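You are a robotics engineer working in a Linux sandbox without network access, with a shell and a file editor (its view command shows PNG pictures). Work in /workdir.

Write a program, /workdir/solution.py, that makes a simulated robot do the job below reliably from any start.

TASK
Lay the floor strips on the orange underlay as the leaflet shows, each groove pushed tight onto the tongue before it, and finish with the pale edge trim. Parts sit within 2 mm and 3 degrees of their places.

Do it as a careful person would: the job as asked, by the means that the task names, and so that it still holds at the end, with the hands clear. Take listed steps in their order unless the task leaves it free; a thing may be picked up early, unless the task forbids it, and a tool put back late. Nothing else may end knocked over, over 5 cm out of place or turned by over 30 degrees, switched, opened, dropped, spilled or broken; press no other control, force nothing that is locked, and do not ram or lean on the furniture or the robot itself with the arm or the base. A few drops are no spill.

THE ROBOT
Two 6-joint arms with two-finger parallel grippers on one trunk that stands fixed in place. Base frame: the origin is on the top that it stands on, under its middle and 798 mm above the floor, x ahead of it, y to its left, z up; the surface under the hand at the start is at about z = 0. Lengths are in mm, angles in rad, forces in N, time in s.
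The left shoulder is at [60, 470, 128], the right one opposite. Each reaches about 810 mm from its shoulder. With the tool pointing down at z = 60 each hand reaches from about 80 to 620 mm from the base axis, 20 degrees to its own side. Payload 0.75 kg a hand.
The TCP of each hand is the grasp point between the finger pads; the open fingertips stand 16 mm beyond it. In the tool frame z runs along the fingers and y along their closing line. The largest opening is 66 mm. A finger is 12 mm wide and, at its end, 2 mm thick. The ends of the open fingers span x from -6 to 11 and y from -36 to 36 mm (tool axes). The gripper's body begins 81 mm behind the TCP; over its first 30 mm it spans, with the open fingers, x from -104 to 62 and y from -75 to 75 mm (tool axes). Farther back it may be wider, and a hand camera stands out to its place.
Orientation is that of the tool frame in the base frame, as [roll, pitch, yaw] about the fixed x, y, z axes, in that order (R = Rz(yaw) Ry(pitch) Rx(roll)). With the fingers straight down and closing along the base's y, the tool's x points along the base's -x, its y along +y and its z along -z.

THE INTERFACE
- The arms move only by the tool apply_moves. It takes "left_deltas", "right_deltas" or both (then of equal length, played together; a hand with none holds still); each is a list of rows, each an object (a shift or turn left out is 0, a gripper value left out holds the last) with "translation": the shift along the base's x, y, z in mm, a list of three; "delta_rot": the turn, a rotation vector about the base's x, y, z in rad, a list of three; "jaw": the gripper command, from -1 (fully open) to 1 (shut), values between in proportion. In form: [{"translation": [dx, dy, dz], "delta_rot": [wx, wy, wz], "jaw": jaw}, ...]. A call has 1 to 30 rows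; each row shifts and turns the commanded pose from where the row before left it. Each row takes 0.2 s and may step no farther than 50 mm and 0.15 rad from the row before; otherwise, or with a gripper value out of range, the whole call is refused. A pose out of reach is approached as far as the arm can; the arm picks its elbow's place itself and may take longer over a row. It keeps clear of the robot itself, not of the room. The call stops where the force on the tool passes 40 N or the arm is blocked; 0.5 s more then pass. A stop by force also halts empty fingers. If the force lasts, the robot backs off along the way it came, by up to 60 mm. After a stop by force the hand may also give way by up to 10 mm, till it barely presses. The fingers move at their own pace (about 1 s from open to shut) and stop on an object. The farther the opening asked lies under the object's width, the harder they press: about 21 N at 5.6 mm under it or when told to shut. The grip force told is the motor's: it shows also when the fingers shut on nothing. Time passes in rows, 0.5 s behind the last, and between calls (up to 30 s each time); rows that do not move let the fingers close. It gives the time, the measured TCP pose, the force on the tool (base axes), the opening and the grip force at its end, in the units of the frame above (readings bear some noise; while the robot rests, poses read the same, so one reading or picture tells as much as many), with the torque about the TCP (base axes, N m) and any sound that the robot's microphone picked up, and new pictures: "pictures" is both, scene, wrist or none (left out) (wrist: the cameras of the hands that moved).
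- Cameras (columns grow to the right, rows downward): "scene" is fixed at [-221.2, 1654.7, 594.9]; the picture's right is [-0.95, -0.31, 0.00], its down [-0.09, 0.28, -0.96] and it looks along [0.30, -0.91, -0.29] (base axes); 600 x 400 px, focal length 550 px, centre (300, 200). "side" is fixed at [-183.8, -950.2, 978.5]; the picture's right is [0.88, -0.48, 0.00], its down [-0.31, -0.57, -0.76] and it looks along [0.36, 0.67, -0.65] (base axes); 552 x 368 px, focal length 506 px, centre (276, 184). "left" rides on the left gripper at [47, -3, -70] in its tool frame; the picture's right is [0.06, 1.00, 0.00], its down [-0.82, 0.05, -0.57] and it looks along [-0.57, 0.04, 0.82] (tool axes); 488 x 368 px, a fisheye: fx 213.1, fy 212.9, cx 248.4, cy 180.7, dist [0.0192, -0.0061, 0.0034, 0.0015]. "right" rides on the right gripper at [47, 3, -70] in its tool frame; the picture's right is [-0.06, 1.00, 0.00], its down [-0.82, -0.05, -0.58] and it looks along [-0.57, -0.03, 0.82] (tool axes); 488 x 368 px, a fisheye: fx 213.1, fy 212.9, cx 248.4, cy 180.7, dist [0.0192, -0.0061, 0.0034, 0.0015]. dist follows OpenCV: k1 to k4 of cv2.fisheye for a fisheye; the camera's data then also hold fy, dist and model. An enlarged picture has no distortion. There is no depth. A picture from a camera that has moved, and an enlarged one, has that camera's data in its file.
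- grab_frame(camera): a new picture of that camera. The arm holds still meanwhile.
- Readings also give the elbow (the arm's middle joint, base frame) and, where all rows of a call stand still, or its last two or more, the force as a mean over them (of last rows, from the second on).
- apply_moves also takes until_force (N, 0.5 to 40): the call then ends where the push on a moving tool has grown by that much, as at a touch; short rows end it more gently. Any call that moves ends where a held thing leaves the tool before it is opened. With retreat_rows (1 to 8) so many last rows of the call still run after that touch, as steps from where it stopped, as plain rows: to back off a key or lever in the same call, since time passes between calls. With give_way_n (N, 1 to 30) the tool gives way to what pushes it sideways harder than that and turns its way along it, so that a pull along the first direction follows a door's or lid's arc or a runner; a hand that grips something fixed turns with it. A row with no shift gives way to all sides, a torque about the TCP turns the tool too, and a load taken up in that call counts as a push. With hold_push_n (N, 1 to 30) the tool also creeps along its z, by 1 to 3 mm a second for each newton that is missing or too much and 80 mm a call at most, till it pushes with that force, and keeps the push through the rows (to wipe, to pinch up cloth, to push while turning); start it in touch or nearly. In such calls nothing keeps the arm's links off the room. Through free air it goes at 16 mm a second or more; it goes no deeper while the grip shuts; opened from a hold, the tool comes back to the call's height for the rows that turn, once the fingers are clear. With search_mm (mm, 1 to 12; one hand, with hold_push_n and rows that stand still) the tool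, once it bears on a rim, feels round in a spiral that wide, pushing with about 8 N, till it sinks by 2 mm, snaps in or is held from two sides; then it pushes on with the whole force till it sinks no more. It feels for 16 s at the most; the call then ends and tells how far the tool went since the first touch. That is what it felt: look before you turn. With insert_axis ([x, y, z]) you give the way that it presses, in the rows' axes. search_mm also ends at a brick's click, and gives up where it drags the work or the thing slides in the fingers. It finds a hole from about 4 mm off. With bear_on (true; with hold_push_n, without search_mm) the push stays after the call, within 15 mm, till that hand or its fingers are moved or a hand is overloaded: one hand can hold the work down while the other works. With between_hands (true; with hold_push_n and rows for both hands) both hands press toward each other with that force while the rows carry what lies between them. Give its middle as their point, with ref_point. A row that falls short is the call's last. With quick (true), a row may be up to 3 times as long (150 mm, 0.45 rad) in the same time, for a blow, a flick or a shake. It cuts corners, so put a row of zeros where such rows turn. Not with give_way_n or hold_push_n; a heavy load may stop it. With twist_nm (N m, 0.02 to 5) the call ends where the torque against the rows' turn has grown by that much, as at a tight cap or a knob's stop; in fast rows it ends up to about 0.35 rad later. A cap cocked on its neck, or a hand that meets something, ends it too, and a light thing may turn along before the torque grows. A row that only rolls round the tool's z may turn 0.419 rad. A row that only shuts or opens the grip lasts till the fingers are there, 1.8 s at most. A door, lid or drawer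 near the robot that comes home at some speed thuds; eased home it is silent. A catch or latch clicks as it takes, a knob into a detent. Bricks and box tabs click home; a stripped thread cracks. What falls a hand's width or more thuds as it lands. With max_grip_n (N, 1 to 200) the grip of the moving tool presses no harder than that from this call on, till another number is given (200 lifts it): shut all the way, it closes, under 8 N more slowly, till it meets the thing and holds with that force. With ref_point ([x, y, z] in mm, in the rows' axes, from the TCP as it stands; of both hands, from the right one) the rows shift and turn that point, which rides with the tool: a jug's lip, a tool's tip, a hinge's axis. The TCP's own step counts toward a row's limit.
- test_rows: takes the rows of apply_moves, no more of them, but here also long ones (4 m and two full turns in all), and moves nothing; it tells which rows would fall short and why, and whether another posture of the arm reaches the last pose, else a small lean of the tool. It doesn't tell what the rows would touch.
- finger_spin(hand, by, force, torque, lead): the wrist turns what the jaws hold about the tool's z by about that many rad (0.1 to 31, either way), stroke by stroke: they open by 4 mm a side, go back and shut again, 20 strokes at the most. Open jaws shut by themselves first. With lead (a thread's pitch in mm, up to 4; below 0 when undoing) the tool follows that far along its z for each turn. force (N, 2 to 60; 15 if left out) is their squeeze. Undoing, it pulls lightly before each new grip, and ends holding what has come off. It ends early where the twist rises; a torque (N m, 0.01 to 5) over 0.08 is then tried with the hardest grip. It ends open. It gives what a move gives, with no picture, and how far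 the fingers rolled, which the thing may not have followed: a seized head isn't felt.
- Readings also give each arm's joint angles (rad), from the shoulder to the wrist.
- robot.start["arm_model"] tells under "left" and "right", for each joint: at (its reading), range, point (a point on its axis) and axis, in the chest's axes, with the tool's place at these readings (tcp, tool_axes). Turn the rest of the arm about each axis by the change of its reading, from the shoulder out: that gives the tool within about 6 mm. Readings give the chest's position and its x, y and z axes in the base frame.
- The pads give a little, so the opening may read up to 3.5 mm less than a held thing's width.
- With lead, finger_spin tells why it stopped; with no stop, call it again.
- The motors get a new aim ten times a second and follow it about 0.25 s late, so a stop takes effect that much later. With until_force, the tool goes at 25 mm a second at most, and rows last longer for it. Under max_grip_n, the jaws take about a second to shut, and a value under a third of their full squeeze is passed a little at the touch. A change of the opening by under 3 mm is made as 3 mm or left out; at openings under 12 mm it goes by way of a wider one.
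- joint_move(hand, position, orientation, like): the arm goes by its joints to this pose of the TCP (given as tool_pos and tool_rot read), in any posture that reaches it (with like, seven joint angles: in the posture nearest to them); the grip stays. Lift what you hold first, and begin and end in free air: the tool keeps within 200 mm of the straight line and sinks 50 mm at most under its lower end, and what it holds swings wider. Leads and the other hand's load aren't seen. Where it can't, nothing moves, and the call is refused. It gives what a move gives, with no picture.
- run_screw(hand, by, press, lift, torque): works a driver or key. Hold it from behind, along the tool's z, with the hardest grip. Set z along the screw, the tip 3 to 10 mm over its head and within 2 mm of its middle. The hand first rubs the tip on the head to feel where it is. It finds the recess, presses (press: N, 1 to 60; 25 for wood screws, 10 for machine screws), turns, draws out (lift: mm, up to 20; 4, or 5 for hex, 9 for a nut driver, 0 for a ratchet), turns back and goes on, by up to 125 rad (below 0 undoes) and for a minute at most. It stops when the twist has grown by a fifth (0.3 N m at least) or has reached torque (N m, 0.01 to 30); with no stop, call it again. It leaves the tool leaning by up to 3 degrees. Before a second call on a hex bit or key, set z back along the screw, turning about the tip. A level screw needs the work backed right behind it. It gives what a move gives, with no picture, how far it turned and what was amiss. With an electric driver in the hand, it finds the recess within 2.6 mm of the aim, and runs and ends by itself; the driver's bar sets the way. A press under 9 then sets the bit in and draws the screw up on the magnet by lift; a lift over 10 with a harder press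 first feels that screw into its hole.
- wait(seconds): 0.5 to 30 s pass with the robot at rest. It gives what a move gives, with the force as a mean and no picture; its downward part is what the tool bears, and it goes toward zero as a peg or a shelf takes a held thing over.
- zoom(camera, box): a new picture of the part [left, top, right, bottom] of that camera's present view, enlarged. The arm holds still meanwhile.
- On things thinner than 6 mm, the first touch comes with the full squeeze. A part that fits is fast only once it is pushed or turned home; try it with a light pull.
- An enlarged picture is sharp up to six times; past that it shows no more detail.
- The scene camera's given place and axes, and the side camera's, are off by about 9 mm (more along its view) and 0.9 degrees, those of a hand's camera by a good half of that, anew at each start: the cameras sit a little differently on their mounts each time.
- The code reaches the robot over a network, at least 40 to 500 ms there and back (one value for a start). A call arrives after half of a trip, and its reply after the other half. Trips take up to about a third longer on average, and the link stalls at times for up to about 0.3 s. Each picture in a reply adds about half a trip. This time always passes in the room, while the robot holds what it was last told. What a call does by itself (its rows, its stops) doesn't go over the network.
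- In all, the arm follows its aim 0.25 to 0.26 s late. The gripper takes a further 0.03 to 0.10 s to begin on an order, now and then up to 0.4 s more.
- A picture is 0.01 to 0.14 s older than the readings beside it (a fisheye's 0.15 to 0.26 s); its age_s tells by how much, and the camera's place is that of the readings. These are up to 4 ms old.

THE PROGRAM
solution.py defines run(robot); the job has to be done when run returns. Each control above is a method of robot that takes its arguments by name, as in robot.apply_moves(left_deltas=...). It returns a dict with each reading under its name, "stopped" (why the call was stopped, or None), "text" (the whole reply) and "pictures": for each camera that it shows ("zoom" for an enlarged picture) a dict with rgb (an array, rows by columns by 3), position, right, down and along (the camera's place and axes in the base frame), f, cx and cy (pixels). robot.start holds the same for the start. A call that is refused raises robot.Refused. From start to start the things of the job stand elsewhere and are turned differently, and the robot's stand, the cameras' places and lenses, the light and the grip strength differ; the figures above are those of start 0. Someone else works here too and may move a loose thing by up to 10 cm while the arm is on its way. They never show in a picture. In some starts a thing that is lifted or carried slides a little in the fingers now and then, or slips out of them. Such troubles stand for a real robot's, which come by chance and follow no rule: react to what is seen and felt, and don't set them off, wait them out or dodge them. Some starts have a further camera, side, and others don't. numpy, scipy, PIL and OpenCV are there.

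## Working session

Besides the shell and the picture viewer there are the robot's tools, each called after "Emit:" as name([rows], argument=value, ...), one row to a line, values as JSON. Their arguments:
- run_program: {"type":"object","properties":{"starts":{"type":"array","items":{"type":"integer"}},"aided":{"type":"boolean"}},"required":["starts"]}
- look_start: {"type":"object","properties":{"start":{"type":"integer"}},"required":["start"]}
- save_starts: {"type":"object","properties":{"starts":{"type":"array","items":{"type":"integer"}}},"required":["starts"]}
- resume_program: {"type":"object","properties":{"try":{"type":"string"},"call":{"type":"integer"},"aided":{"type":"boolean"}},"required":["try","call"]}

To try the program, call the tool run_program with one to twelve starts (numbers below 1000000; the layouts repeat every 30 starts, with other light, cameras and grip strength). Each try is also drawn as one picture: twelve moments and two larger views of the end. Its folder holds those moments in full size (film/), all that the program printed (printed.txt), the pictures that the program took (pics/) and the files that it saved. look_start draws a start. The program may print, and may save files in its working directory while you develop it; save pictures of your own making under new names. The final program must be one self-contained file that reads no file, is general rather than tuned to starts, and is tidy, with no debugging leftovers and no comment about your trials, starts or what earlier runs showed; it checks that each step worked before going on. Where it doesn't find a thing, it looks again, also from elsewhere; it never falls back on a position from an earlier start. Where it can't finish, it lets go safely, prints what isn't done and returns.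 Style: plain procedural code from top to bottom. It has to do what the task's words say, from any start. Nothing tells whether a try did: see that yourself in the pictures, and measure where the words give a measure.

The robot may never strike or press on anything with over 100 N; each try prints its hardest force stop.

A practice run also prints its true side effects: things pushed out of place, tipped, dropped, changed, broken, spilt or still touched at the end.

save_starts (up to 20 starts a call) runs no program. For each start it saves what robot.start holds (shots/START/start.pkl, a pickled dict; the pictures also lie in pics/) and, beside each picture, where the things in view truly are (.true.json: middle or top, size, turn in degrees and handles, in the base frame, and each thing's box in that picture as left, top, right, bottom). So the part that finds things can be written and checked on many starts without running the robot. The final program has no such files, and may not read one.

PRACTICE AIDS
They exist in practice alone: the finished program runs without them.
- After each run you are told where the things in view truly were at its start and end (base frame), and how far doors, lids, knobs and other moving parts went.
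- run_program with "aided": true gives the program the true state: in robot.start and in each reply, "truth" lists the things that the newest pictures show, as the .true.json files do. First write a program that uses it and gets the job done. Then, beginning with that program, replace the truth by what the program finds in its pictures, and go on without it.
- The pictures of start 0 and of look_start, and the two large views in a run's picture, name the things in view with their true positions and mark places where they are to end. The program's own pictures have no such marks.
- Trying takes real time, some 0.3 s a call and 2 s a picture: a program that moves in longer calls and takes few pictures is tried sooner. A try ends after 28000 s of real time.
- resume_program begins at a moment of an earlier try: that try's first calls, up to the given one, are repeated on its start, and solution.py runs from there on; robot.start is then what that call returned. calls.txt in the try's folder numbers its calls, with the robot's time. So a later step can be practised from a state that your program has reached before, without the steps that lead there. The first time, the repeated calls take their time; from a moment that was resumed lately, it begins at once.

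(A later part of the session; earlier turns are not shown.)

```bash
cd /workdir && cat src/d_bay.py src/e_part.py src/f_plan.py
```

```text
# ---------------------------------------------------------------- the bay

ORANGE, BRIGHT = (1.2, -1.5, 0.0), (0.58, 0.58, 0.58)


def bay_sites(view, bay, front):
    """The edges of the bay that a view can show while the underlay is bare up to y = front, and the colour that falls off at each."""
    eye = carry(np.linalg.inv(bay), view["camera"][:3, 3])
    front = front - 4 - THICK * max(eye[1] - front, 0) / max(eye[2] - THICK, 20)
    inner, outer = edge((-135, -BAY_Y, 0), (135, -BAY_Y, 0), (0, -1, 0), 10), []
    for column in range(-2, 3):
        x = column * SLOT_PITCH
        for near, far in SLOTS[column % 2]:
            for side in (-1, 1):
                inner += edge((x + side * SLOT_HALF, near + 5, 0), (x + side * SLOT_HALF, far - 5, 0), (-side, 0, 0), 14)
            inner += edge((x - 1, near, 0), (x + 1, near, 0), (0, 1, 0), 2) + edge((x - 1, far, 0), (x + 1, far, 0), (0, -1, 0), 2)
    for side in (-1, 1):
        z = RAIL_Z if side * eye[0] > RAIL_X else 0
        inner += edge((side * RAIL_X, -128, z), (side * RAIL_X, 80, z), (side, 0, 0), 10)
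        if side * eye[0] < BAY_X:
            outer += edge((side * BAY_X, -128, RAIL_Z), (side * BAY_X, 90, RAIL_Z), (side, 0, 0), 10)
    if eye[1] < BAY_Y:
        outer += edge((-150, BAY_Y, WALL_Z), (150, BAY_Y, WALL_Z), (0, 1, 0), 10)
    inner = [site for site in inner if site[1] < front]
    return np.array(inner + outer), np.array([ORANGE] * len(inner) + [BRIGHT] * len(outer))


def fit_bay(view, bay, front, reaches, freedom):
    """Moves the bay from a guess till its edges lie on those of a view; freedom is how far each of its six ways may be off.

    Gives the pose, the share of the edges in view that were found, and their number.
    """
    sites, falling = bay_sites(view, bay, front)
    pose, each, stiffness = bay, np.arange(len(sites)), 1 / np.square(freedom)
    for reach in reaches:
        step, colours, usable, slopes = look_across(view, pose, sites, reach, 41)
        strength = -np.einsum("nmc,nc->nm", np.gradient(colours, axis=1), falling) / (colours.mean((1, 2))[:, None] + 12) / step
        peaks, seen = crests(strength, usable), usable[:, 18:23].all(1)
        best = np.clip((peaks * np.exp(-np.linspace(-1.2, 1.2, 41) ** 2)).argmax(1), 1, 39)
        before, top, after = (strength[each, best + k] for k in (-1, 0, 1))
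        offset = (best - 20 + np.clip(0.5 * (before - after) / np.minimum(before - 2 * top + after, -1e-9), -0.5, 0.5)) * step[:, 0]
        trust = np.clip(peaks[each, best] / 0.03 - 0.3, 0, 1) * seen
        room = np.maximum(0.3 * reach * np.linalg.norm(slopes[:, :3], axis=1), 0.5)
        change = np.zeros(6)
        for _ in range(4):
            weight = trust / (1 + ((slopes @ change - offset) / room) ** 2) ** 2 / room ** 2
            change = np.linalg.solve(slopes.T @ (slopes * weight[:, None]) + np.diag(stiffness),
                                     slopes.T @ (weight * offset) - stiffness * difference(bay, pose))
        pose = pose @ nudge(change)
    found = ((trust > 0.2) & (np.abs(slopes @ change - offset) < 1.5 * room)).sum()
    return pose, found / max(seen.sum(), 30), found


def ground_grid(middle, half, z, step):
    """The points of a level square; its rows run along y and its columns along x."""
    x, y = np.meshgrid(*(np.arange(-half, half + step / 2, step) + m for m in middle[:2]))
    return np.stack([x, y, np.full(x.shape, float(z))], -1)


def orangeness(view, points):
    """How orange the view is at the points, and which of them it shows."""
    pixels = project(view, points)
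    red, green, _ = np.moveaxis(sample(view["image"], pixels), -1, 0) + 8
    return (red - green) / (red + green), sample(view["clear"], pixels) > 0


def is_orange(points, front):
    """Which points of the bay's frame lie on bare underlay."""
    x, y = points[..., 0], points[..., 1]
    bare = (np.abs(x) < RAIL_X) & (y > -BAY_Y) & (y < front)
    for column in range(-2, 3):
        for near, far in SLOTS[column % 2]:
            bare &= (np.abs(x - column * SLOT_PITCH) > SLOT_HALF) | (y < near) | (y > far)
    return bare


def detail(values, known, step):
    """Keeps the changes over about a centimetre in a map with gaps."""
    known = known.astype(np.float32)
    fine, coarse = (cv2.GaussianBlur(values.astype(np.float32) * known, (0, 0), size / step)
                    / (cv2.GaussianBlur(known, (0, 0), size / step) + 1e-3) for size in (3.0, 16.0))
    return (fine - coarse) * known


def bay_likeness(view, bay, front):
    """How well the orange in a view agrees with the bare underlay of a bay at this pose, from -1 to 1."""
    grid = ground_grid((0, 0), BAY_X, 0, 2.0)[12:-12]
    orange, known = orangeness(view, carry(bay, grid))
    seen, expected = detail(orange, known, 2.0), detail(is_orange(grid, front), known, 2.0)
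    return (seen * expected).sum() / (np.linalg.norm(seen) * np.linalg.norm(expected) + 1e-9)


def search_bay(view, middle, front):
    """Finds the bay anywhere in a view by the pattern of its bare underlay.  Gives what fit_bay gives."""
    step, half = 3.0, 180.0
    grid = ground_grid(middle, 360.0, UNDERLAY_Z, step)
    seen = detail(*orangeness(view, grid), step)
    guesses = []
    for angle in np.arange(0, 2 * np.pi, np.radians(4)):
        points = carry(turn(z=-angle), ground_grid((0, 0), half, 0, step))
        known = (np.abs(points[..., 0]) < BAY_X) & (np.abs(points[..., 1]) < BAY_Y + 12)
        score = cv2.matchTemplate(seen, detail(is_orange(points, front), known, step), cv2.TM_CCORR)
        for row, column in np.argwhere(score == ndimage.maximum_filter(score, 9)):
            guesses.append((score[row, column], shift(*grid[row + int(half / step), column + int(half / step)]) @ turn(z=angle)))
    tried = []
    for _, guess in sorted(guesses, key=lambda entry: -entry[0])[:150]:
        if len(tried) < 12 and all(np.linalg.norm(difference(other, guess) * [1, 1, 1, 100, 100, 100]) > 18 for other in tried):
            tried.append(guess)
    best = best_bay(view, tried, front)[0]
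    return best_bay(view, [best @ way @ shift(y=y) for way in (np.eye(4), shift(y=front - BAY_Y) @ turn(z=np.pi))
                           for y in (0, -10, 10, -22, 22)], front)


def best_bay(view, guesses, front):
    """Fits the bay from each rough guess and keeps the likeliest fit."""
    fits = [fit_bay(view, guess, front, (12, 9, 6, 4, 3, 2), (25, 25, 15, 0.08, 0.08, 0.1)) for guess in guesses]
    return max(fits, key=lambda result: bay_likeness(view, result[0], front) * result[2] ** 0.25)


def calibrate(arms, sightings, touches, bay):
    """Finds the joint offsets and camera mounts with which all sightings show the bay at one place; gives that place.

    Touches are a hand with the joint angles at which its fingertips met the underlay.
    """
    corners = box((-100, 100), (-100, 100), (0,))
    spread = np.tile(np.r_[[0.03] * 6, [3.5] * 3, [0.008] * 3], 2)

    def misses(values):
        place = level(bay, UNDERLAY_Z) @ nudge([*values[24:26], 0, 0, 0, values[26]])
        errors = dict(zip(HANDS, (values[:24] * spread).reshape(2, 12)))
        seen = [forward(view["hand"], view["q"] + errors[view["hand"]][:6]) @ nudge(errors[view["hand"]][6:]) @ view["mount"]
                @ np.linalg.inv(view["camera"]) @ pose for view, pose in sightings]
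        tips = [carry(forward(hand, q + errors[hand][:6]), (0, 0, FINGER_TIP))[2] - UNDERLAY_Z for hand, q in touches]
        return np.r_[np.ravel([carry(pose, corners) - carry(place, corners) for pose in seen]), np.repeat(tips, 3), values[:24]]

    values = least_squares(misses, np.zeros(27), loss="soft_l1", f_scale=1.5, ftol=1e-4, x_scale="jac").x
    for hand, errors in zip(HANDS, (values[:24] * spread).reshape(2, 12)):
        arms[hand]["offsets"], arms[hand]["mount_error"] = errors[:6], nudge(errors[6:])
    return level(bay, UNDERLAY_Z) @ nudge([*values[24:26], 0, 0, 0, values[26]])


# ---------------------------------------------------------------- the parts

LYING = (3, 3, 5, 0.025, 0.04, 0.03)    # how far the pose of a part may be off a rough sighting
KNOWN = (2, 2.5, 2.5, 0.02, 0.02, 0.025)    # and off a close one


def part_box(kind, margin=0.0):
    half = LENGTH[kind] / 2 + margin
    return box((-half, half), (-WIDTH[kind] / 2 - TONGUE[kind] - margin, WIDTH[kind] / 2 + margin), (-THICK, 0))


def part_sites(view, kind, pose):
    """The edges of a part that a view can tell apart, and for each site the side of the top face that it is on, or -1."""
    eye = carry(np.linalg.inv(pose), view["camera"][:3, 3])
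    half = np.array([LENGTH[kind], WIDTH[kind], 0]) / 2
    sites, sides = [], []
    for side, outward in enumerate(np.array([(1, 0, 0), (-1, 0, 0), (0, 1, 0), (0, -1, 0)], float)):
        along = np.abs(outward[[1, 0, 2]]) * (half - 3)
        slant = (eye @ outward - half @ np.abs(outward)) / max(eye[2], 20)
        tongue = [(TONGUE[kind], 5.3), (TONGUE[kind], 10)] if outward[1] < 0 and TONGUE[kind] else []
        shown = -np.inf
        for out, down in [(0, 0), *tongue, (0, THICK)]:
            if out + down * slant > shown + 2:
                shown, middle = out + down * slant, outward * (half + out) - (0, 0, down)
                sites += edge(middle - along, middle + along, outward, 5 if outward[0] else 8)
                sides += [-1 if down else side] * (len(sites) - len(sides))
    return np.array(sites), np.array(sides)


def fit_part(view, kind, guess, freedom):
    """Finds a part near a guess with a crowd of poses that gathers where the most edges are met.

    Freedom is how far each of its six ways is likely to be off.  Gives a part with its pose, the merit of that pose
    beside others, a score from 0 to 1 for how well the view shows its whole outline, the points of that outline
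    that lie on edges, and whether they are enough to pin the part down.
    """
    chance, pose = np.random.default_rng(0), guess
    for spread, blurs in ((freedom, np.geomspace(1.6, 0.6, 10)), (np.minimum(freedom, (1.5, 1, 1, 0.03, 0.02, 0.015)), np.geomspace(0.7, 0.4, 6))):
        sites, sides = part_sites(view, kind, pose)
        reach, each, offset = 2.5 * max(spread[:2]) + 4, np.arange(len(sites)), difference(guess, pose)
        step, colours, usable, slopes = look_across(view, pose, sites, reach, 101)
        worth = crests(np.linalg.norm(np.gradient(tinted(colours), axis=1), axis=2) / step - 0.015, usable)
        worth /= worth + 0.03
        crowd = chance.standard_t(4, (3000, 6)) * spread
        for blur in 50 * blurs / reach:
            near = np.max([np.roll(worth, k, 1) * np.exp(-0.5 * (k / blur) ** 2) for k in range(-int(3 * blur), int(3 * blur) + 1)], 0)
            near = np.where(usable, near, 0.25)
            near[:, [0, -1]] = 0
            met = near[each, np.clip(crowd @ (slopes / step).T + 50.5, 0, 100).astype(int)]
            merit = (met - 0.25).sum(1) - 1.5 * np.log1p(np.square((crowd + offset) / freedom) / 2).sum(1)
            best = np.argsort(-merit)[:150]
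            scatter = chance.multivariate_normal(np.zeros(6), np.cov(crowd[best].T), 1200) * chance.choice([0.15, 0.4, 1], (1200, 1))
            crowd = np.r_[crowd[best], np.repeat(crowd[best], 8, 0) + scatter]
        pose = pose @ nudge(crowd[0])
    seen = [usable[:, 48:53].all(1) & (sides == side) for side in range(4)]
    shares = np.array([met[best[0], side].mean() if side.sum() >= 3 else 0.4 for side in seen])
    return {"kind": kind, "pose": pose, "merit": merit[best[0]], "score": (shares.min() + shares.mean()) / 2,
            "outline": carry(pose, sites[(sides >= 0) & (met[best[0]] > 0.5), :3]),
            "pinned": bool(shares[2:].min() > 0.45 and shares[:2].max() >= 0.4), "sided": False}


def fit_either_way(view, kind, guess, freedom):
    """Fits a part with its groove on either side; the likelier one comes first."""
    return sorted((fit_part(view, kind, guess @ turn(z=way), freedom) for way in (0, np.pi)), key=lambda part: -part["merit"])


def fit_leaning(view, kind, guess):
    """Fits a part that lies as guessed or, if that is much likelier, leans on something."""
    leaning = max((fit_either_way(view, kind, guess @ turn(*tilt), (4, 4, 6, 0.06, 0.07, 0.04))[0]
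                   for tilt in ((0.25, 0), (-0.25, 0), (0, 0.18), (0, -0.18), (0, 0.42), (0, -0.42))), key=lambda part: part["merit"])
    lying = fit_either_way(view, kind, guess, LYING)[0]
    return leaning if leaning["merit"] > lying["merit"] + 3 else lying


def ridges(plan, known):
    """How plainly a map shows an edge that runs along its rows near each point, from 0 to 1."""
    fall = cv2.blur(np.gradient(plan, axis=0), (7, 1))
    strength = np.sqrt(cv2.transform(fall * fall, np.ones((1, 3))))
    worth = np.maximum(strength - 0.03, 0) * (strength == cv2.dilate(strength, np.ones((3, 1))))
    worth /= worth + 0.03
    return np.where(known, np.maximum(cv2.dilate(worth, np.ones((3, 1))), 0.8 * cv2.dilate(worth, np.ones((5, 1)))), np.float32(0.5))


def outlines(view, middle, half, z):
    """Looks for plain, warm-coloured rectangles of the parts' sizes about the height z.  Gives them as parts, the plainest first."""
    step = 1.6
    grid = ground_grid((0, 0), half, 0, step)
    pixels, centre = project(view, grid + (*middle[:2], z)), [(len(grid) - 1) / 2] * 2
    whole = np.dstack([tinted(sample(view["image"], pixels)), cv2.erode(sample(view["clear"], pixels), np.ones((3, 3)))])
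    found = []
    for angle in range(0, 180, 3):
        turned = cv2.warpAffine(whole, cv2.getRotationMatrix2D(centre, angle, 1), grid.shape[:2])
        plan, known = turned[..., :3], turned[..., 3] > 0.99
        lengthwise, crosswise = ridges(plan, known), ridges(plan.swapaxes(0, 1), known.T).T
        plain = np.where(known, plan[..., 0] - plan[..., 2] > 0.2, np.float32(0.6)) - (lengthwise + crosswise) / 2
        for kind in LENGTH:
            x, y = round(LENGTH[kind] / 2 / step), round(WIDTH[kind] / 2 / step)
            sides, ends = cv2.blur(lengthwise, (2 * x - 5, 1)), cv2.blur(crosswise, (1, 2 * y - 5))
            four = [np.roll(sides, y, 0), np.roll(sides, -y, 0), np.roll(ends, x, 1), np.roll(ends, -x, 1)]
            split = cv2.dilate(cv2.blur(crosswise * known, (1, 2 * y - 7)), np.ones((1, 2 * x - 13)))
            score = (np.min(four, 0) + np.mean(four, 0)) / 2 + cv2.blur(plain, (2 * x - 9, 2 * y - 9)) - 1 - 0.4 * split
            for row, column in np.argwhere((score > 0.22) & (score == cv2.dilate(score, np.ones((9, 9))))):
                pose = shift(*middle[:2], z) @ turn(z=np.radians(angle)) @ shift(*grid[row, column])
                found.append({"kind": kind, "pose": pose, "score": float(score[row, column])})
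    found = [part for kind in LENGTH for part in best_apart([part for part in found if part["kind"] == kind])]
    return sorted(found, key=lambda part: -part["score"])[:40]


def overlap(part, other):
    """Whether two parts would lie partly over the same ground."""
    core = np.linspace((10 - LENGTH[part["kind"]] / 2, 0, 0), (LENGTH[part["kind"]] / 2 - 10, 0, 0), 12)
    x, y, _ = np.abs(carry(np.linalg.inv(other["pose"]) @ part["pose"], core)).T
    return ((x < LENGTH[other["kind"]] / 2) & (y < WIDTH[other["kind"]] / 2 + 6)).any()


def best_apart(parts):
    """Of parts that overlap, keeps the one with the best score."""
    kept = []
    for part in sorted(parts, key=lambda part: -part["score"]):
        if not any(overlap(part, other) for other in kept):
            kept.append(part)
    return kept


def hue(view, part):
    """How much redder than green, and how much greener than blue, the upper face of a part looks."""
    pixels = project(view, carry(part["pose"], ground_grid((0, 0), 9, 0, 3) * (LENGTH[part["kind"]] / 30, 1, 1)))
    shown = sample(view["clear"], pixels) > 0
    return -np.diff(np.median(np.log(sample(view["image"], pixels)[shown] + 12), axis=0)) if shown.any() else np.zeros(2)


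def is_wood(arm, colour):
    """Whether a hue is that of wood, rather than of the underlay, red paint or grey board."""
    return colour[1] > max(0.35 * colour[0], 0.05) and colour[0] < arm["wood"][0] + 0.13


def is_pale(arm, colour):
    """Whether a hue is that of a strip's bare underside, rather than of its top."""
    return colour[0] < arm["wood"][0] - 0.09 and np.arctan2(*colour) < np.arctan2(*arm["wood"]) - 0.12


def flank_shade(view, pose, side):
    """How much darker the middle of a flank of the trim is than its foot; the groove makes it so.  None if it isn't in view."""
    x, z = np.meshgrid(np.arange(-30, 30.0), np.arange(4, -19, -0.5))
    pixels = project(view, carry(pose, np.stack([x, np.full(x.shape, side * WIDTH["trim"] / 2), z], -1)))
    shown = sample(view["clear"], pixels).all(0)
    if shown.sum() < 15:
        return None
    shade = np.median(np.log(sample(view["image"], pixels).mean(2) + 12)[:, shown], 1)
    top = np.diff(shade[:17]).argmin() + 1
    return shade[top + 22:top + 27].mean() - shade[top + 12:top + 19].mean()


def seam_width(view, pose, x):
    """The width of the dark line, over 20 mm about x, along the x axis of a pose.  None if it isn't in view."""
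    along, across = np.meshgrid(np.arange(x - 10, x + 10, 0.5), np.arange(-9, 9, 0.25))
    pixels = project(view, carry(pose, np.stack([along, across, 0 * along], -1)))
    if not sample(view["clear"], pixels).all():
        return None
    shade = sample(view["picture"]["rgb"].astype(np.float32), pixels).mean((1, 2)) + 5
    return 0.25 * np.convolve(1 - shade / ndimage.grey_closing(shade, 25), np.ones(17)).max()


# ---------------------------------------------------------------- planning

def places():
    """Where the parts belong, in the bay's frame and in the order of laying."""
    found, y = [], STARTER_Y
    for number, row in enumerate(ROWS):
        x = -LENGTH["trim"] / 2
        for index, kind in enumerate(row):
            found.append({"kind": kind, "pose": shift(x + LENGTH[kind] / 2, y - WIDTH[kind] / 2, THICK), "row": number + 1,
                          "first": index == 0, "last": index == len(row) - 1, "front": y - TONGUE["long"]})
            x += LENGTH[kind]
        y -= WIDTH[row[0]]
    return found


def bodies(job, but=None):
    """What stands in the work area, as poses with the corners of a box."""
    found = [(job["bay"], box(x, y, (-UNDERLAY_Z, z))) for x, y, z in (
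        ((-BAY_X, BAY_X), (-BAY_Y, BAY_Y), 0), ((-BAY_X, BAY_X), (WALL_Y, BAY_Y), WALL_Z),
        ((-RAIL_X, RAIL_X), (STARTER_Y - TONGUE["long"], WALL_Y), THICK),
        ((-BAY_X, -RAIL_X), (-BAY_Y, BAY_Y), RAIL_Z), ((RAIL_X, BAY_X), (-BAY_Y, BAY_Y), RAIL_Z))]
    found += [(job["bay"] @ place["pose"], part_box(place["kind"])) for place in job["laid"]]
    return found + [(part["pose"], part_box(part["kind"])) for part in job["loose"] if part is not but]


def hand_points(width):
    """Points on the fingers and the gripper's body, in the tool's frame."""
    points = [(x, side * y, FINGER_TIP - height) for height in (2, 8, 14, 22, 32, 44, 56, 75) for side in (-1, 1)
              for x in (-6 - 0.3 * height, 6 + 0.15 * height) for y in (width / 2, width / 2 + 4 + np.tan(TAPER) * height)]
    return np.array(points + [(x, y, -81) for x in (-104, -50, 0, 62) for y in (-75, -25, 25, 75)] + [(70, 0, -58)], float)


def crowding(points, obstacles):
    """How deep points reach into obstacles and past the ends of the work area, in all."""
    depth = max((points[:, 0] - 0.5 * points[:, 2]).max() - WORK_X[1], 0) / 4 + max(WORK_X[0] - points[:, 0].min(), 0) / 4
    for pose, corners in obstacles:
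        local = (points - pose[:3, 3]) @ pose[:3, :3]
        depth += max(np.minimum(local - corners[0], corners[-1] - local).min(1).max(), 0)
    return depth


def strain(hand, pose, width, obstacles):
    """The cost of working at a pose and of coming down on it; infinite if the arm can't."""
    if not (reachable(hand, pose) and reachable(hand, shift(z=25) @ pose)):
        return np.inf
    stretch = max(np.linalg.norm(wrist_reach(hand, pose)) - 540, 0) / 30
    return stretch ** 2 + crowding(carry(pose, hand_points(width)), obstacles)


def open_width(kind):
    return WIDTH[kind] + TONGUE[kind] + 12


def fingertips(way, lean):
    """The pose of the TCP when the lower corner of the fingertips is level with the origin."""
    return shift(z=4 * abs(np.sin(lean))) @ turn(z=way) @ turn(y=lean) @ DOWN @ shift(z=-FINGER_TIP)


def grips(kind):
    """The ways to hold a part by its long sides, as a cost and the pose of the TCP in the part's frame."""
    return [(20 * lean ** 2 + abs(x) / 12, shift(x, -TONGUE[kind] / 2, 1 - THICK) @ fingertips(way, lean))
            for x in {"short": (0, -12, 12), "long": (0, -30, 30), "trim": (0, -45, 45)}[kind]
            for way in (0, np.pi) for lean in (0, -0.15, 0.15, -0.3, 0.3, -0.43, -0.55)]


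def best_push(job, hand, place, x):
    """The cost and, in the part's frame, the pose in which shut fingers touch its front, x from its middle."""
    kind, obstacles = place["kind"], bodies(job)
    options = []
    for roll in (0, 0.2, 0.4, -0.2):
        touch = shift(x, -WIDTH[kind] / 2 - TONGUE[kind] - 2 - 7 * np.tan(TAPER - roll), (4.0 if TONGUE[kind] else 6.0) - THICK) @ turn(x=roll)
        for pose, lean in [(touch @ fingertips(way, lean), lean) for way in (0, np.pi) for lean in (0, -0.15, 0.15, -0.3, 0.3, -0.45)]:
            effort = sum(strain(hand, job["bay"] @ place["pose"] @ shift(y=y) @ pose, 0, obstacles) for y in (-SET_BACK - 8, 6)) / 2
            options.append((effort + 10 * lean ** 2 + 10 * roll ** 2 + (roll < 0), pose))
    return min(options, key=lambda option: option[0])


def pusher(job, hand, place, x):
    """The cost, hand and pose for pushing a part home that this hand has laid."""
    options = [(cost + 8 * (other != hand), other, pose) for other in HANDS for cost, pose in [best_push(job, other, place, x)]]
    return min(options, key=lambda option: option[0])


def entry(place):
    """The pose, in the bay's frame, in which a part is lowered beside the rail or its neighbour.

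    The last part of a row is tipped, so that its far end clears the other rail.
    """
    half = LENGTH[place["kind"]] / 2
    near = 2.5 if place["first"] else 5.0
    far = RAIL_Z + 3.5 if place["last"] else near
    return place["pose"] @ shift(6, -SET_BACK, (near + far) / 2) @ turn(y=(near - far) / (2 * half))


def laying_costs(job, hand, place):
    """For each grip, the cost of laying a part with it and pushing it home."""
    push, obstacles = pusher(job, hand, place, 0)[0], bodies(job)
    poses = entry(place), place["pose"] @ shift(-8, -SET_BACK)
    return np.array([push + cost + sum(strain(hand, job["bay"] @ pose @ grip, open_width(place["kind"]) - 5, obstacles) for pose in poses) / 2
                     for cost, grip in grips(place["kind"])])


def holding_costs(hand, kind, pose, obstacles):
    """For each grip, the cost of taking a part up from a pose or putting it down there."""
    return np.array([strain(hand, pose @ grip, open_width(kind), obstacles) for _, grip in grips(kind)])


def resting_places(job, part, place):
    """Poses in the bay's frame where a part can lie for a while: on the bare underlay or on the finished rows."""
    kind, obstacles = part["kind"], bodies(job, part)
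    outline = np.concatenate([np.linspace(part_box(kind, 8)[k], part_box(kind, 8)[k + 4], 40) for k in (0, 2)]) + (0, 0, 1)
    found = []
    for x in (-80, -40, 0, 40, 80):
        for y in (-90, -60, -30, 0, 30, 60):
            for angle in np.arange(4) * np.pi / 2:
                on_rows = y - 28 > place["front"]
                pose = shift(x, y, THICK * (1 + on_rows)) @ turn(z=angle)
                if crowding(carry(job["bay"] @ pose, outline), obstacles) == 0:
                    found.append(pose)
    return found


def plan(job, part, place):
    """Chooses how to bring a part toward its place: (hand, grip, resting place or None if it is laid at once), or None."""
    kind, obstacles = part["kind"], bodies(job, part)
    others = dict(job, loose=[other for other in job["loose"] if other is not part])
    taking = {hand: holding_costs(hand, kind, part["pose"], obstacles) for hand in HANDS}
    laying = {hand: laying_costs(others, hand, place) for hand in HANDS}
    options = [(taking[hand] + laying[hand], hand, None) for hand in HANDS]
    if min(costs.min() for costs, _, _ in options) > 12:
        awkward = np.array([cost for cost, _ in grips(kind)])
        for spot in resting_places(job, part, place):
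            resting = {hand: holding_costs(hand, kind, job["bay"] @ spot, obstacles) for hand in HANDS}
            onward = min((resting[hand] + laying[hand]).min() for hand in HANDS)
            options += [(taking[hand] + awkward + resting[hand] + onward + 10, hand, spot) for hand in HANDS]
    costs, hand, spot = min(options, key=lambda option: option[0].min())
    return (hand, grips(kind)[costs.argmin()][1], spot) if np.isfinite(costs.min()) else None


def viewpoints(hand, target, distance, yaws, back):
    """Poses, with their costs, in which the fingers point down at a target, drawn back toward the camera."""
    toward = (shoulder(hand) - target)[:2] / np.linalg.norm((shoulder(hand) - target)[:2])
    slants = [toward * slant for slant in np.arange(-0.3, 0.8, 0.05)] + [(slant, 0) for slant in (0.1, 0.2, 0.3, 0.45)]
    options = [(np.hypot(x, y), shift(*target) @ turn(-y, x) @ turn(z=yaw) @ DOWN @ shift(back, 0, -distance)) for x, y in slants for yaw in yaws]
    return [(20 * slant + crowding(carry(pose, hand_points(66)), []), pose) for slant, pose in options if reachable(hand, pose)]


def nearer_hand(pose):
    return "left" if pose[1, 3] > 0 else "right"
```

```bash
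cd /workdir && cat src/g_look.py
```

```text
# ---------------------------------------------------------------- looking round

def look(job, hand):
    picture = job["robot"].grab_frame(camera=hand)["pictures"][hand]
    return make_view(job["arms"][hand], picture, read_pose(job["reply"], hand), opening(job, hand))


def look_at(job, hands, target, distance, yaws, back=0.0):
    """Takes a picture of a point from about that distance with one of the hands, or None if none gets there."""
    options = [(cost + 3 * job["arms"][hand]["parked"], hand, pose) for hand in hands
               for cost, pose in viewpoints(hand, np.array(target, float), distance, yaws, back)]
    for _, hand, pose in sorted(options, key=lambda option: option[0])[:2]:
        if travel(job, hand, pose, 66):
            return look(job, hand)
    return None


def enlarge(job, view, points):
    """An enlarged picture of the part of a view in which the points lie."""
    hand, pixels, size = view["hand"], project(view, points), view["picture"]["rgb"].shape[1::-1]
    low = np.clip(pixels.min(0), 0, np.subtract(size, 40))
    frame = np.r_[low, np.clip(pixels.max(0), low + 40, size)].round().astype(int).tolist()
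    picture = job["robot"].zoom(camera=hand, box=frame)["pictures"]["zoom"]
    return make_view(job["arms"][hand], picture, read_pose(job["reply"], hand), opening(job, hand))


def find_bay(job, hand, front, near):
    """Looks for the bay from above, from several places if need be.  Gives the view and the pose that it shows, or None."""
    for x, y, yaw in ((0, 0, 0), (60, 60, 0.8), (-50, 0, -0.8), (40, -70, 1.6), (0, 120, -1.6)):
        view = look_at(job, [hand], (near[0] + x, near[1] + y * SIDE[hand], UNDERLAY_Z), 210, [yaw * SIDE[hand]])
        if view:
            pose, share, _ = search_bay(view, near, front)
            if share > 0.6 and bay_likeness(view, pose, front) > 0.55:
                return view, pose
    return None


def touch_underlay(job, hand):
    """Feels for the underlay with the shut fingers.  Gives a list with the hand and its joint angles at the touch, or an empty one."""
    spots = [shift(*carry(job["bay"], (x, y, 0))) @ fingertips(0, 0) for x in (-SLOT_PITCH / 2, SLOT_PITCH / 2) for y in (-50, 20)]
    spot = min(spots, key=lambda spot: strain(hand, spot, 0, []) + np.linalg.norm(wrist_reach(hand, spot)) / 100)
    if travel(job, hand, shift(z=16) @ spot, 0) and shove(job, hand, BELOW, 8, 26, 5, 6):
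        return [(hand, inverse(hand, read_pose(job["reply"], hand)))]
    return []


def measure_bay(job):
    """Looks at the empty bay in many postures of both arms, to learn its place and the errors of the arms' readings."""
    front, sightings, touches = places()[0]["front"], [], []
    for hand in HANDS:
        found = find_bay(job, hand, front, (330, 0) if job["bay"] is None else job["bay"][:2, 3])
        if not found:
            return False
        sightings.append(found)
        job["bay"] = calibrate(job["arms"], sightings, touches, found[1])
        for x, y, distance, yaw in ((-20, 10, 100, 1.3), (50, 50, 90, 0.5), (-60, 30, 100, -0.5), (30, 40, 110, -1.6), (40, 50, 130, -2.6)):
            view = look_at(job, [hand], job["bay"][:3, 3] + (x, y * SIDE[hand], 0), distance, [yaw * SIDE[hand]])
            if view:
                pose, share, _ = best_bay(view, [job["bay"] @ shift(*way) for way in ((0, 0), (-10, 0), (10, 0), (0, 10), (0, -10))], front)
                if share > 0.6 and bay_likeness(view, pose, front) > 0.6:
                    sightings.append((view, pose))
                    job["bay"] = calibrate(job["arms"], sightings, touches, job["bay"])
        touches += touch_underlay(job, hand)
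        job["bay"] = calibrate(job["arms"], sightings, touches, job["bay"])
    return True


def follow_bay(job, view, place):
    """Corrects the bay's pose by a view, also if the bay has been moved; tells whether the view shows it well enough."""
    view = dict(view, clear=view["clear"].copy())
    for pose, corners in bodies(job)[5:]:
        hide(view, carry(pose, corners))
    pose, share, _ = fit_bay(view, job["bay"], place["front"], (5, 3, 2), (4, 4, 1, 0.006, 0.006, 0.02))
    if share < 0.5:
        pose, share, _ = search_bay(view, job["bay"][:2, 3], place["front"])
        if share < 0.65 or bay_likeness(view, pose, place["front"]) < 0.6:
            return False
    job["bay"] = level(pose, UNDERLAY_Z)
    return True


def in_bay(job, pose):
    return bool((np.abs(difference(job["bay"], pose)[:2]) < (BAY_X, BAY_Y)).all())


def apart(pose, other):
    return np.linalg.norm((pose - other)[:2, 3])


def fixed_edges(job):
    """Points along the edges of the bay and of the floor that is laid in it."""
    boxes = [corners for _, corners in bodies(job)[:5]] + [box((-RAIL_X, RAIL_X), (STARTER_Y, WALL_Y), (0, THICK))]
    for place in job["laid"]:
        x, y = LENGTH[place["kind"]] / 2, WIDTH[place["kind"]] / 2
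        boxes += [carry(place["pose"], box((-x, x), (-y, y), (-THICK, 0))), carry(place["pose"], box((-x, x), (-y - 5, -y), (-10, -5)))]
    boxes += [box((column * SLOT_PITCH - SLOT_HALF, column * SLOT_PITCH + SLOT_HALF), ends, (0, 0))
              for column in range(-2, 3) for ends in SLOTS[column % 2]]
    return carry(job["bay"], [site[:3] for corners in boxes for k in range(8) for bit in (1, 2, 4) if not k & bit
                              for site in edge(corners[k], corners[k + bit], (0, 0, 0), 2)])


def sighted_parts(job, view, middle, half, heights, sought=None):
    """The loose parts that a view shows round a point, at about these heights.

    What is made up of the edges of the bay and of its floor is left out.  Parts of the kind sought get a closer look.
    """
    rough = [part for z in heights for part in outlines(view, middle, half, z) if is_wood(job["arms"][view["hand"]], hue(view, part))]
    found = [fit_either_way(view, part["kind"], part["pose"], LYING)[0] for part in rough]
    fixed = cKDTree(project(view, fixed_edges(job)))

    def is_loose(part):
        new = (fixed.query(project(view, part["outline"]))[0] > 2.5).sum()
        floor = UNDERLAY_Z if in_bay(job, part["pose"]) else 0
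        return part["pinned"] and new > 0.3 * (LENGTH[part["kind"]] / 4 + 14) and floor + 6 < part["pose"][2, 3] < floor + 50

    near = [part for part in rough if part["kind"] == sought and np.linalg.norm(part["pose"][:2, 3] - middle) < 125]
    found += [fit_leaning(view, sought, part["pose"]) for part in sorted(near, key=lambda part: -part["score"])[:8]]
    return [part for part in found if part["score"] > (0.3 if part["kind"] == sought else 0.48) and is_loose(part)]


def note_parts(job, found):
    """Enters sighted parts in the list of loose ones, unless they were seen better before."""
    job["loose"] = best_apart(job["loose"] + found)


def forget(job, part):
    job["loose"] = [other for other in job["loose"] if other is not part]


def survey(job, hand):
    """Looks over one side of the work area, each time in another way, and lists its loose parts afresh."""
    rounds = job["arms"][hand]["surveys"]
    spots = [[(300, 350, 0), (400, 350, 0), (500, 350, 0)],
             [(330, 60, 1.6), (380, 200, 1.6), (400, 340, 1.6), (400, 480, 1.6)],
             [(220, 250, 0.6), (450, 130, -0.6), (520, 320, 0.6), (400, 520, -0.6), (250, 450, 0), (330, 30, 0)]][rounds % 3]
    job["arms"][hand]["surveys"] += 1
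    found, hues = [], []
    for x, y, yaw in spots:
        target = np.array([x, y * SIDE[hand] + job["bay"][1, 3] / 2])
        view = look_at(job, [hand], (*target, BOARD_Z), 235, [yaw * -SIDE[hand]])
        if view:
            seen = sighted_parts(job, view, target, 300, HEIGHTS if rounds else HEIGHTS[:1])
            found += seen
            hues += [hue(view, part) for part in seen if part["kind"] != "trim" and part["score"] > 0.6]
    if hues and not rounds:
        job["arms"][hand]["wood"] = np.median(hues, axis=0)
    job["loose"] = [part for part in job["loose"] if nearer_hand(part["pose"]) != hand]
    note_parts(job, found)


def tongue_side(job, view, part):
    """Turns a strip's frame so that its tongue is where an enlarged picture shows it; tells whether that is plain."""
    close = enlarge(job, view, carry(part["pose"], box((-42, 42), (-42, 42), (0,))))
    rough = fit_either_way(view, part["kind"], part["pose"], KNOWN)
    best, other = sorted((fit_part(close, part["kind"], fit["pose"], (1, 2.5, 3, 0.02, 0.02, 0.02)) for fit in rough), key=lambda fit: -fit["merit"])
    part["pose"] = best["pose"]
    return best["merit"] > other["merit"] + 2


def flank_view(job, part, side):
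    """An enlarged picture of one flank of the trim, with the trim's pose in it, or None if no hand gets there."""
    above = level(part["pose"], max(part["pose"][2, 3] + 70, CLEAR_Z))
    poses = [above @ shift(x, side * y) @ turn(z=way) @ DOWN @ shift(-35) for y in (125, 90) for x in (0, -60, 60) for way in (0, np.pi, -side * np.pi / 2)]
    for hand in sorted(HANDS, key=lambda hand: hand != nearer_hand(part["pose"])):
        for pose in poses:
            if strain(hand, pose, 66, []) < 3 and travel(job, hand, pose, 66):
                view = look(job, hand)
                pose = fit_part(view, "trim", part["pose"], KNOWN)["pose"]
                close = enlarge(job, view, carry(pose, box((-45, 45), (-25, 25), (-20, 5))))
                return close, fit_part(close, "trim", pose, (0.1, 1.5, 1.5, 0.005, 0.01, 0.01))["pose"]
    return None


def groove_side(job, part):
    """Turns the trim's frame so that its groove is where its flanks show it; tells whether that is plain."""
    shades = []
    for side in (1, -1):
        seen = flank_view(job, part, side)
        shade = flank_shade(*seen, side) if seen else None
        shades.append(0.07 if shade is None else shade)
    part["pose"] = part["pose"] @ turn(z=np.pi * (shades[1] > shades[0]))
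    return abs(shades[0] - shades[1]) > 0.06 and max(shades) > 0.05


def examine(job, part):
    """Finds a part again from close by and sees which side has the groove; tells whether its pose and side are known."""
    kind, misses = part["kind"], 0
    for aside in (0, 18, -18, 0, 18, -18):
        yaw = heading(part["pose"]) + 1.1 * misses
        distance = 170 if misses else 120 if kind == "trim" else 75
        view = look_at(job, HANDS, carry(part["pose"], (0, aside, 0)), distance, [yaw, yaw + np.pi], max(LENGTH[kind] - 130, 0) / 2)
        forget(job, part)
        found = sighted_parts(job, view, part["pose"][:2, 3], 220, HEIGHTS if misses else [part["pose"][2, 3]], kind) if view else []
        found += [fit for fit in fit_either_way(view, kind, part["pose"], LYING) if fit["score"] > 0.5] if view else []
        same = [fit for fit in best_apart(found) if fit["kind"] == kind and apart(fit["pose"], part["pose"]) < 125
                and not any(other["kind"] == kind and apart(fit["pose"], other["pose"]) < 16 for other in job["loose"])]
        if not same:
            note_parts(job, [fit for fit in found if fit["score"] > 0.65])
            misses += 1
            if misses > 3 or any(overlap(part, fit) and fit["score"] > 0.7 for fit in found if part["score"] > 0):
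                return False
            continue
        fit = min(same, key=lambda fit: apart(fit["pose"], part["pose"]) - 100 * fit["score"])
        centred, misses = apart(fit["pose"], part["pose"]) < 22 and overlap(fit, part) and not misses, 0
        part.update(fit, score=1.0)
        note_parts(job, [part] + [fit for fit in found if fit["score"] > 0.65])
        if centred and (groove_side(job, part) if kind == "trim" else tongue_side(job, view, part)):
            part["sided"] = True
            return True
    return False


def widest_gap(job, place):
    """Looks along the seam behind a place from right above it.

    Gives the widest gap, how far from the middle of the place that is, and the last view; or None if it can't be seen.
    """
    half, yaw, gaps = LENGTH[place["kind"]] / 2, heading(job["bay"]), []
    seam = job["bay"] @ place["pose"] @ shift(y=WIDTH[place["kind"]] / 2)
    for middle in (0,) if half < 100 else (-70, 70):
        view = look_at(job, HANDS, carry(seam, (middle, -3, 0)), 75, [yaw, yaw + np.pi])
        spots = middle + np.linspace(-1, 1, 7) * (min(half, 70) - 15)
        widths = [(seam_width(view, seam, x), x) for x in spots] if view else []
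        if sum(width is not None for width, _ in widths) < len(spots) / 2:
            return None
        gaps += [(width, x) for width, x in widths if width is not None]
    return *max(gaps), view


def seam_gap(job, place, part):
    """Looks at a part in its row and updates its pose.  Gives the widest gap behind it and where that is, or None if it isn't there."""
    kind = place["kind"]
    for _ in range(2):
        seen = widest_gap(job, place)
        if not seen:
            continue
        gap, x, view = seen
        follow_bay(job, view, dict(place, front=place["front"] - WIDTH[kind]))
        home = job["bay"] @ place["pose"]
        fit = max((fit_part(view, kind, home @ shift(y=y), (1.5, 3, 1.5, 0.01, 0.01, 0.02)) for y in (0, -9, -SET_BACK)), key=lambda fit: fit["merit"])
        if fit["pinned"]:
            part["pose"], behind = fit["pose"], -difference(home, fit["pose"])[1]
            return (behind, 0.0) if behind > 4 else (gap, x)
    return None
```

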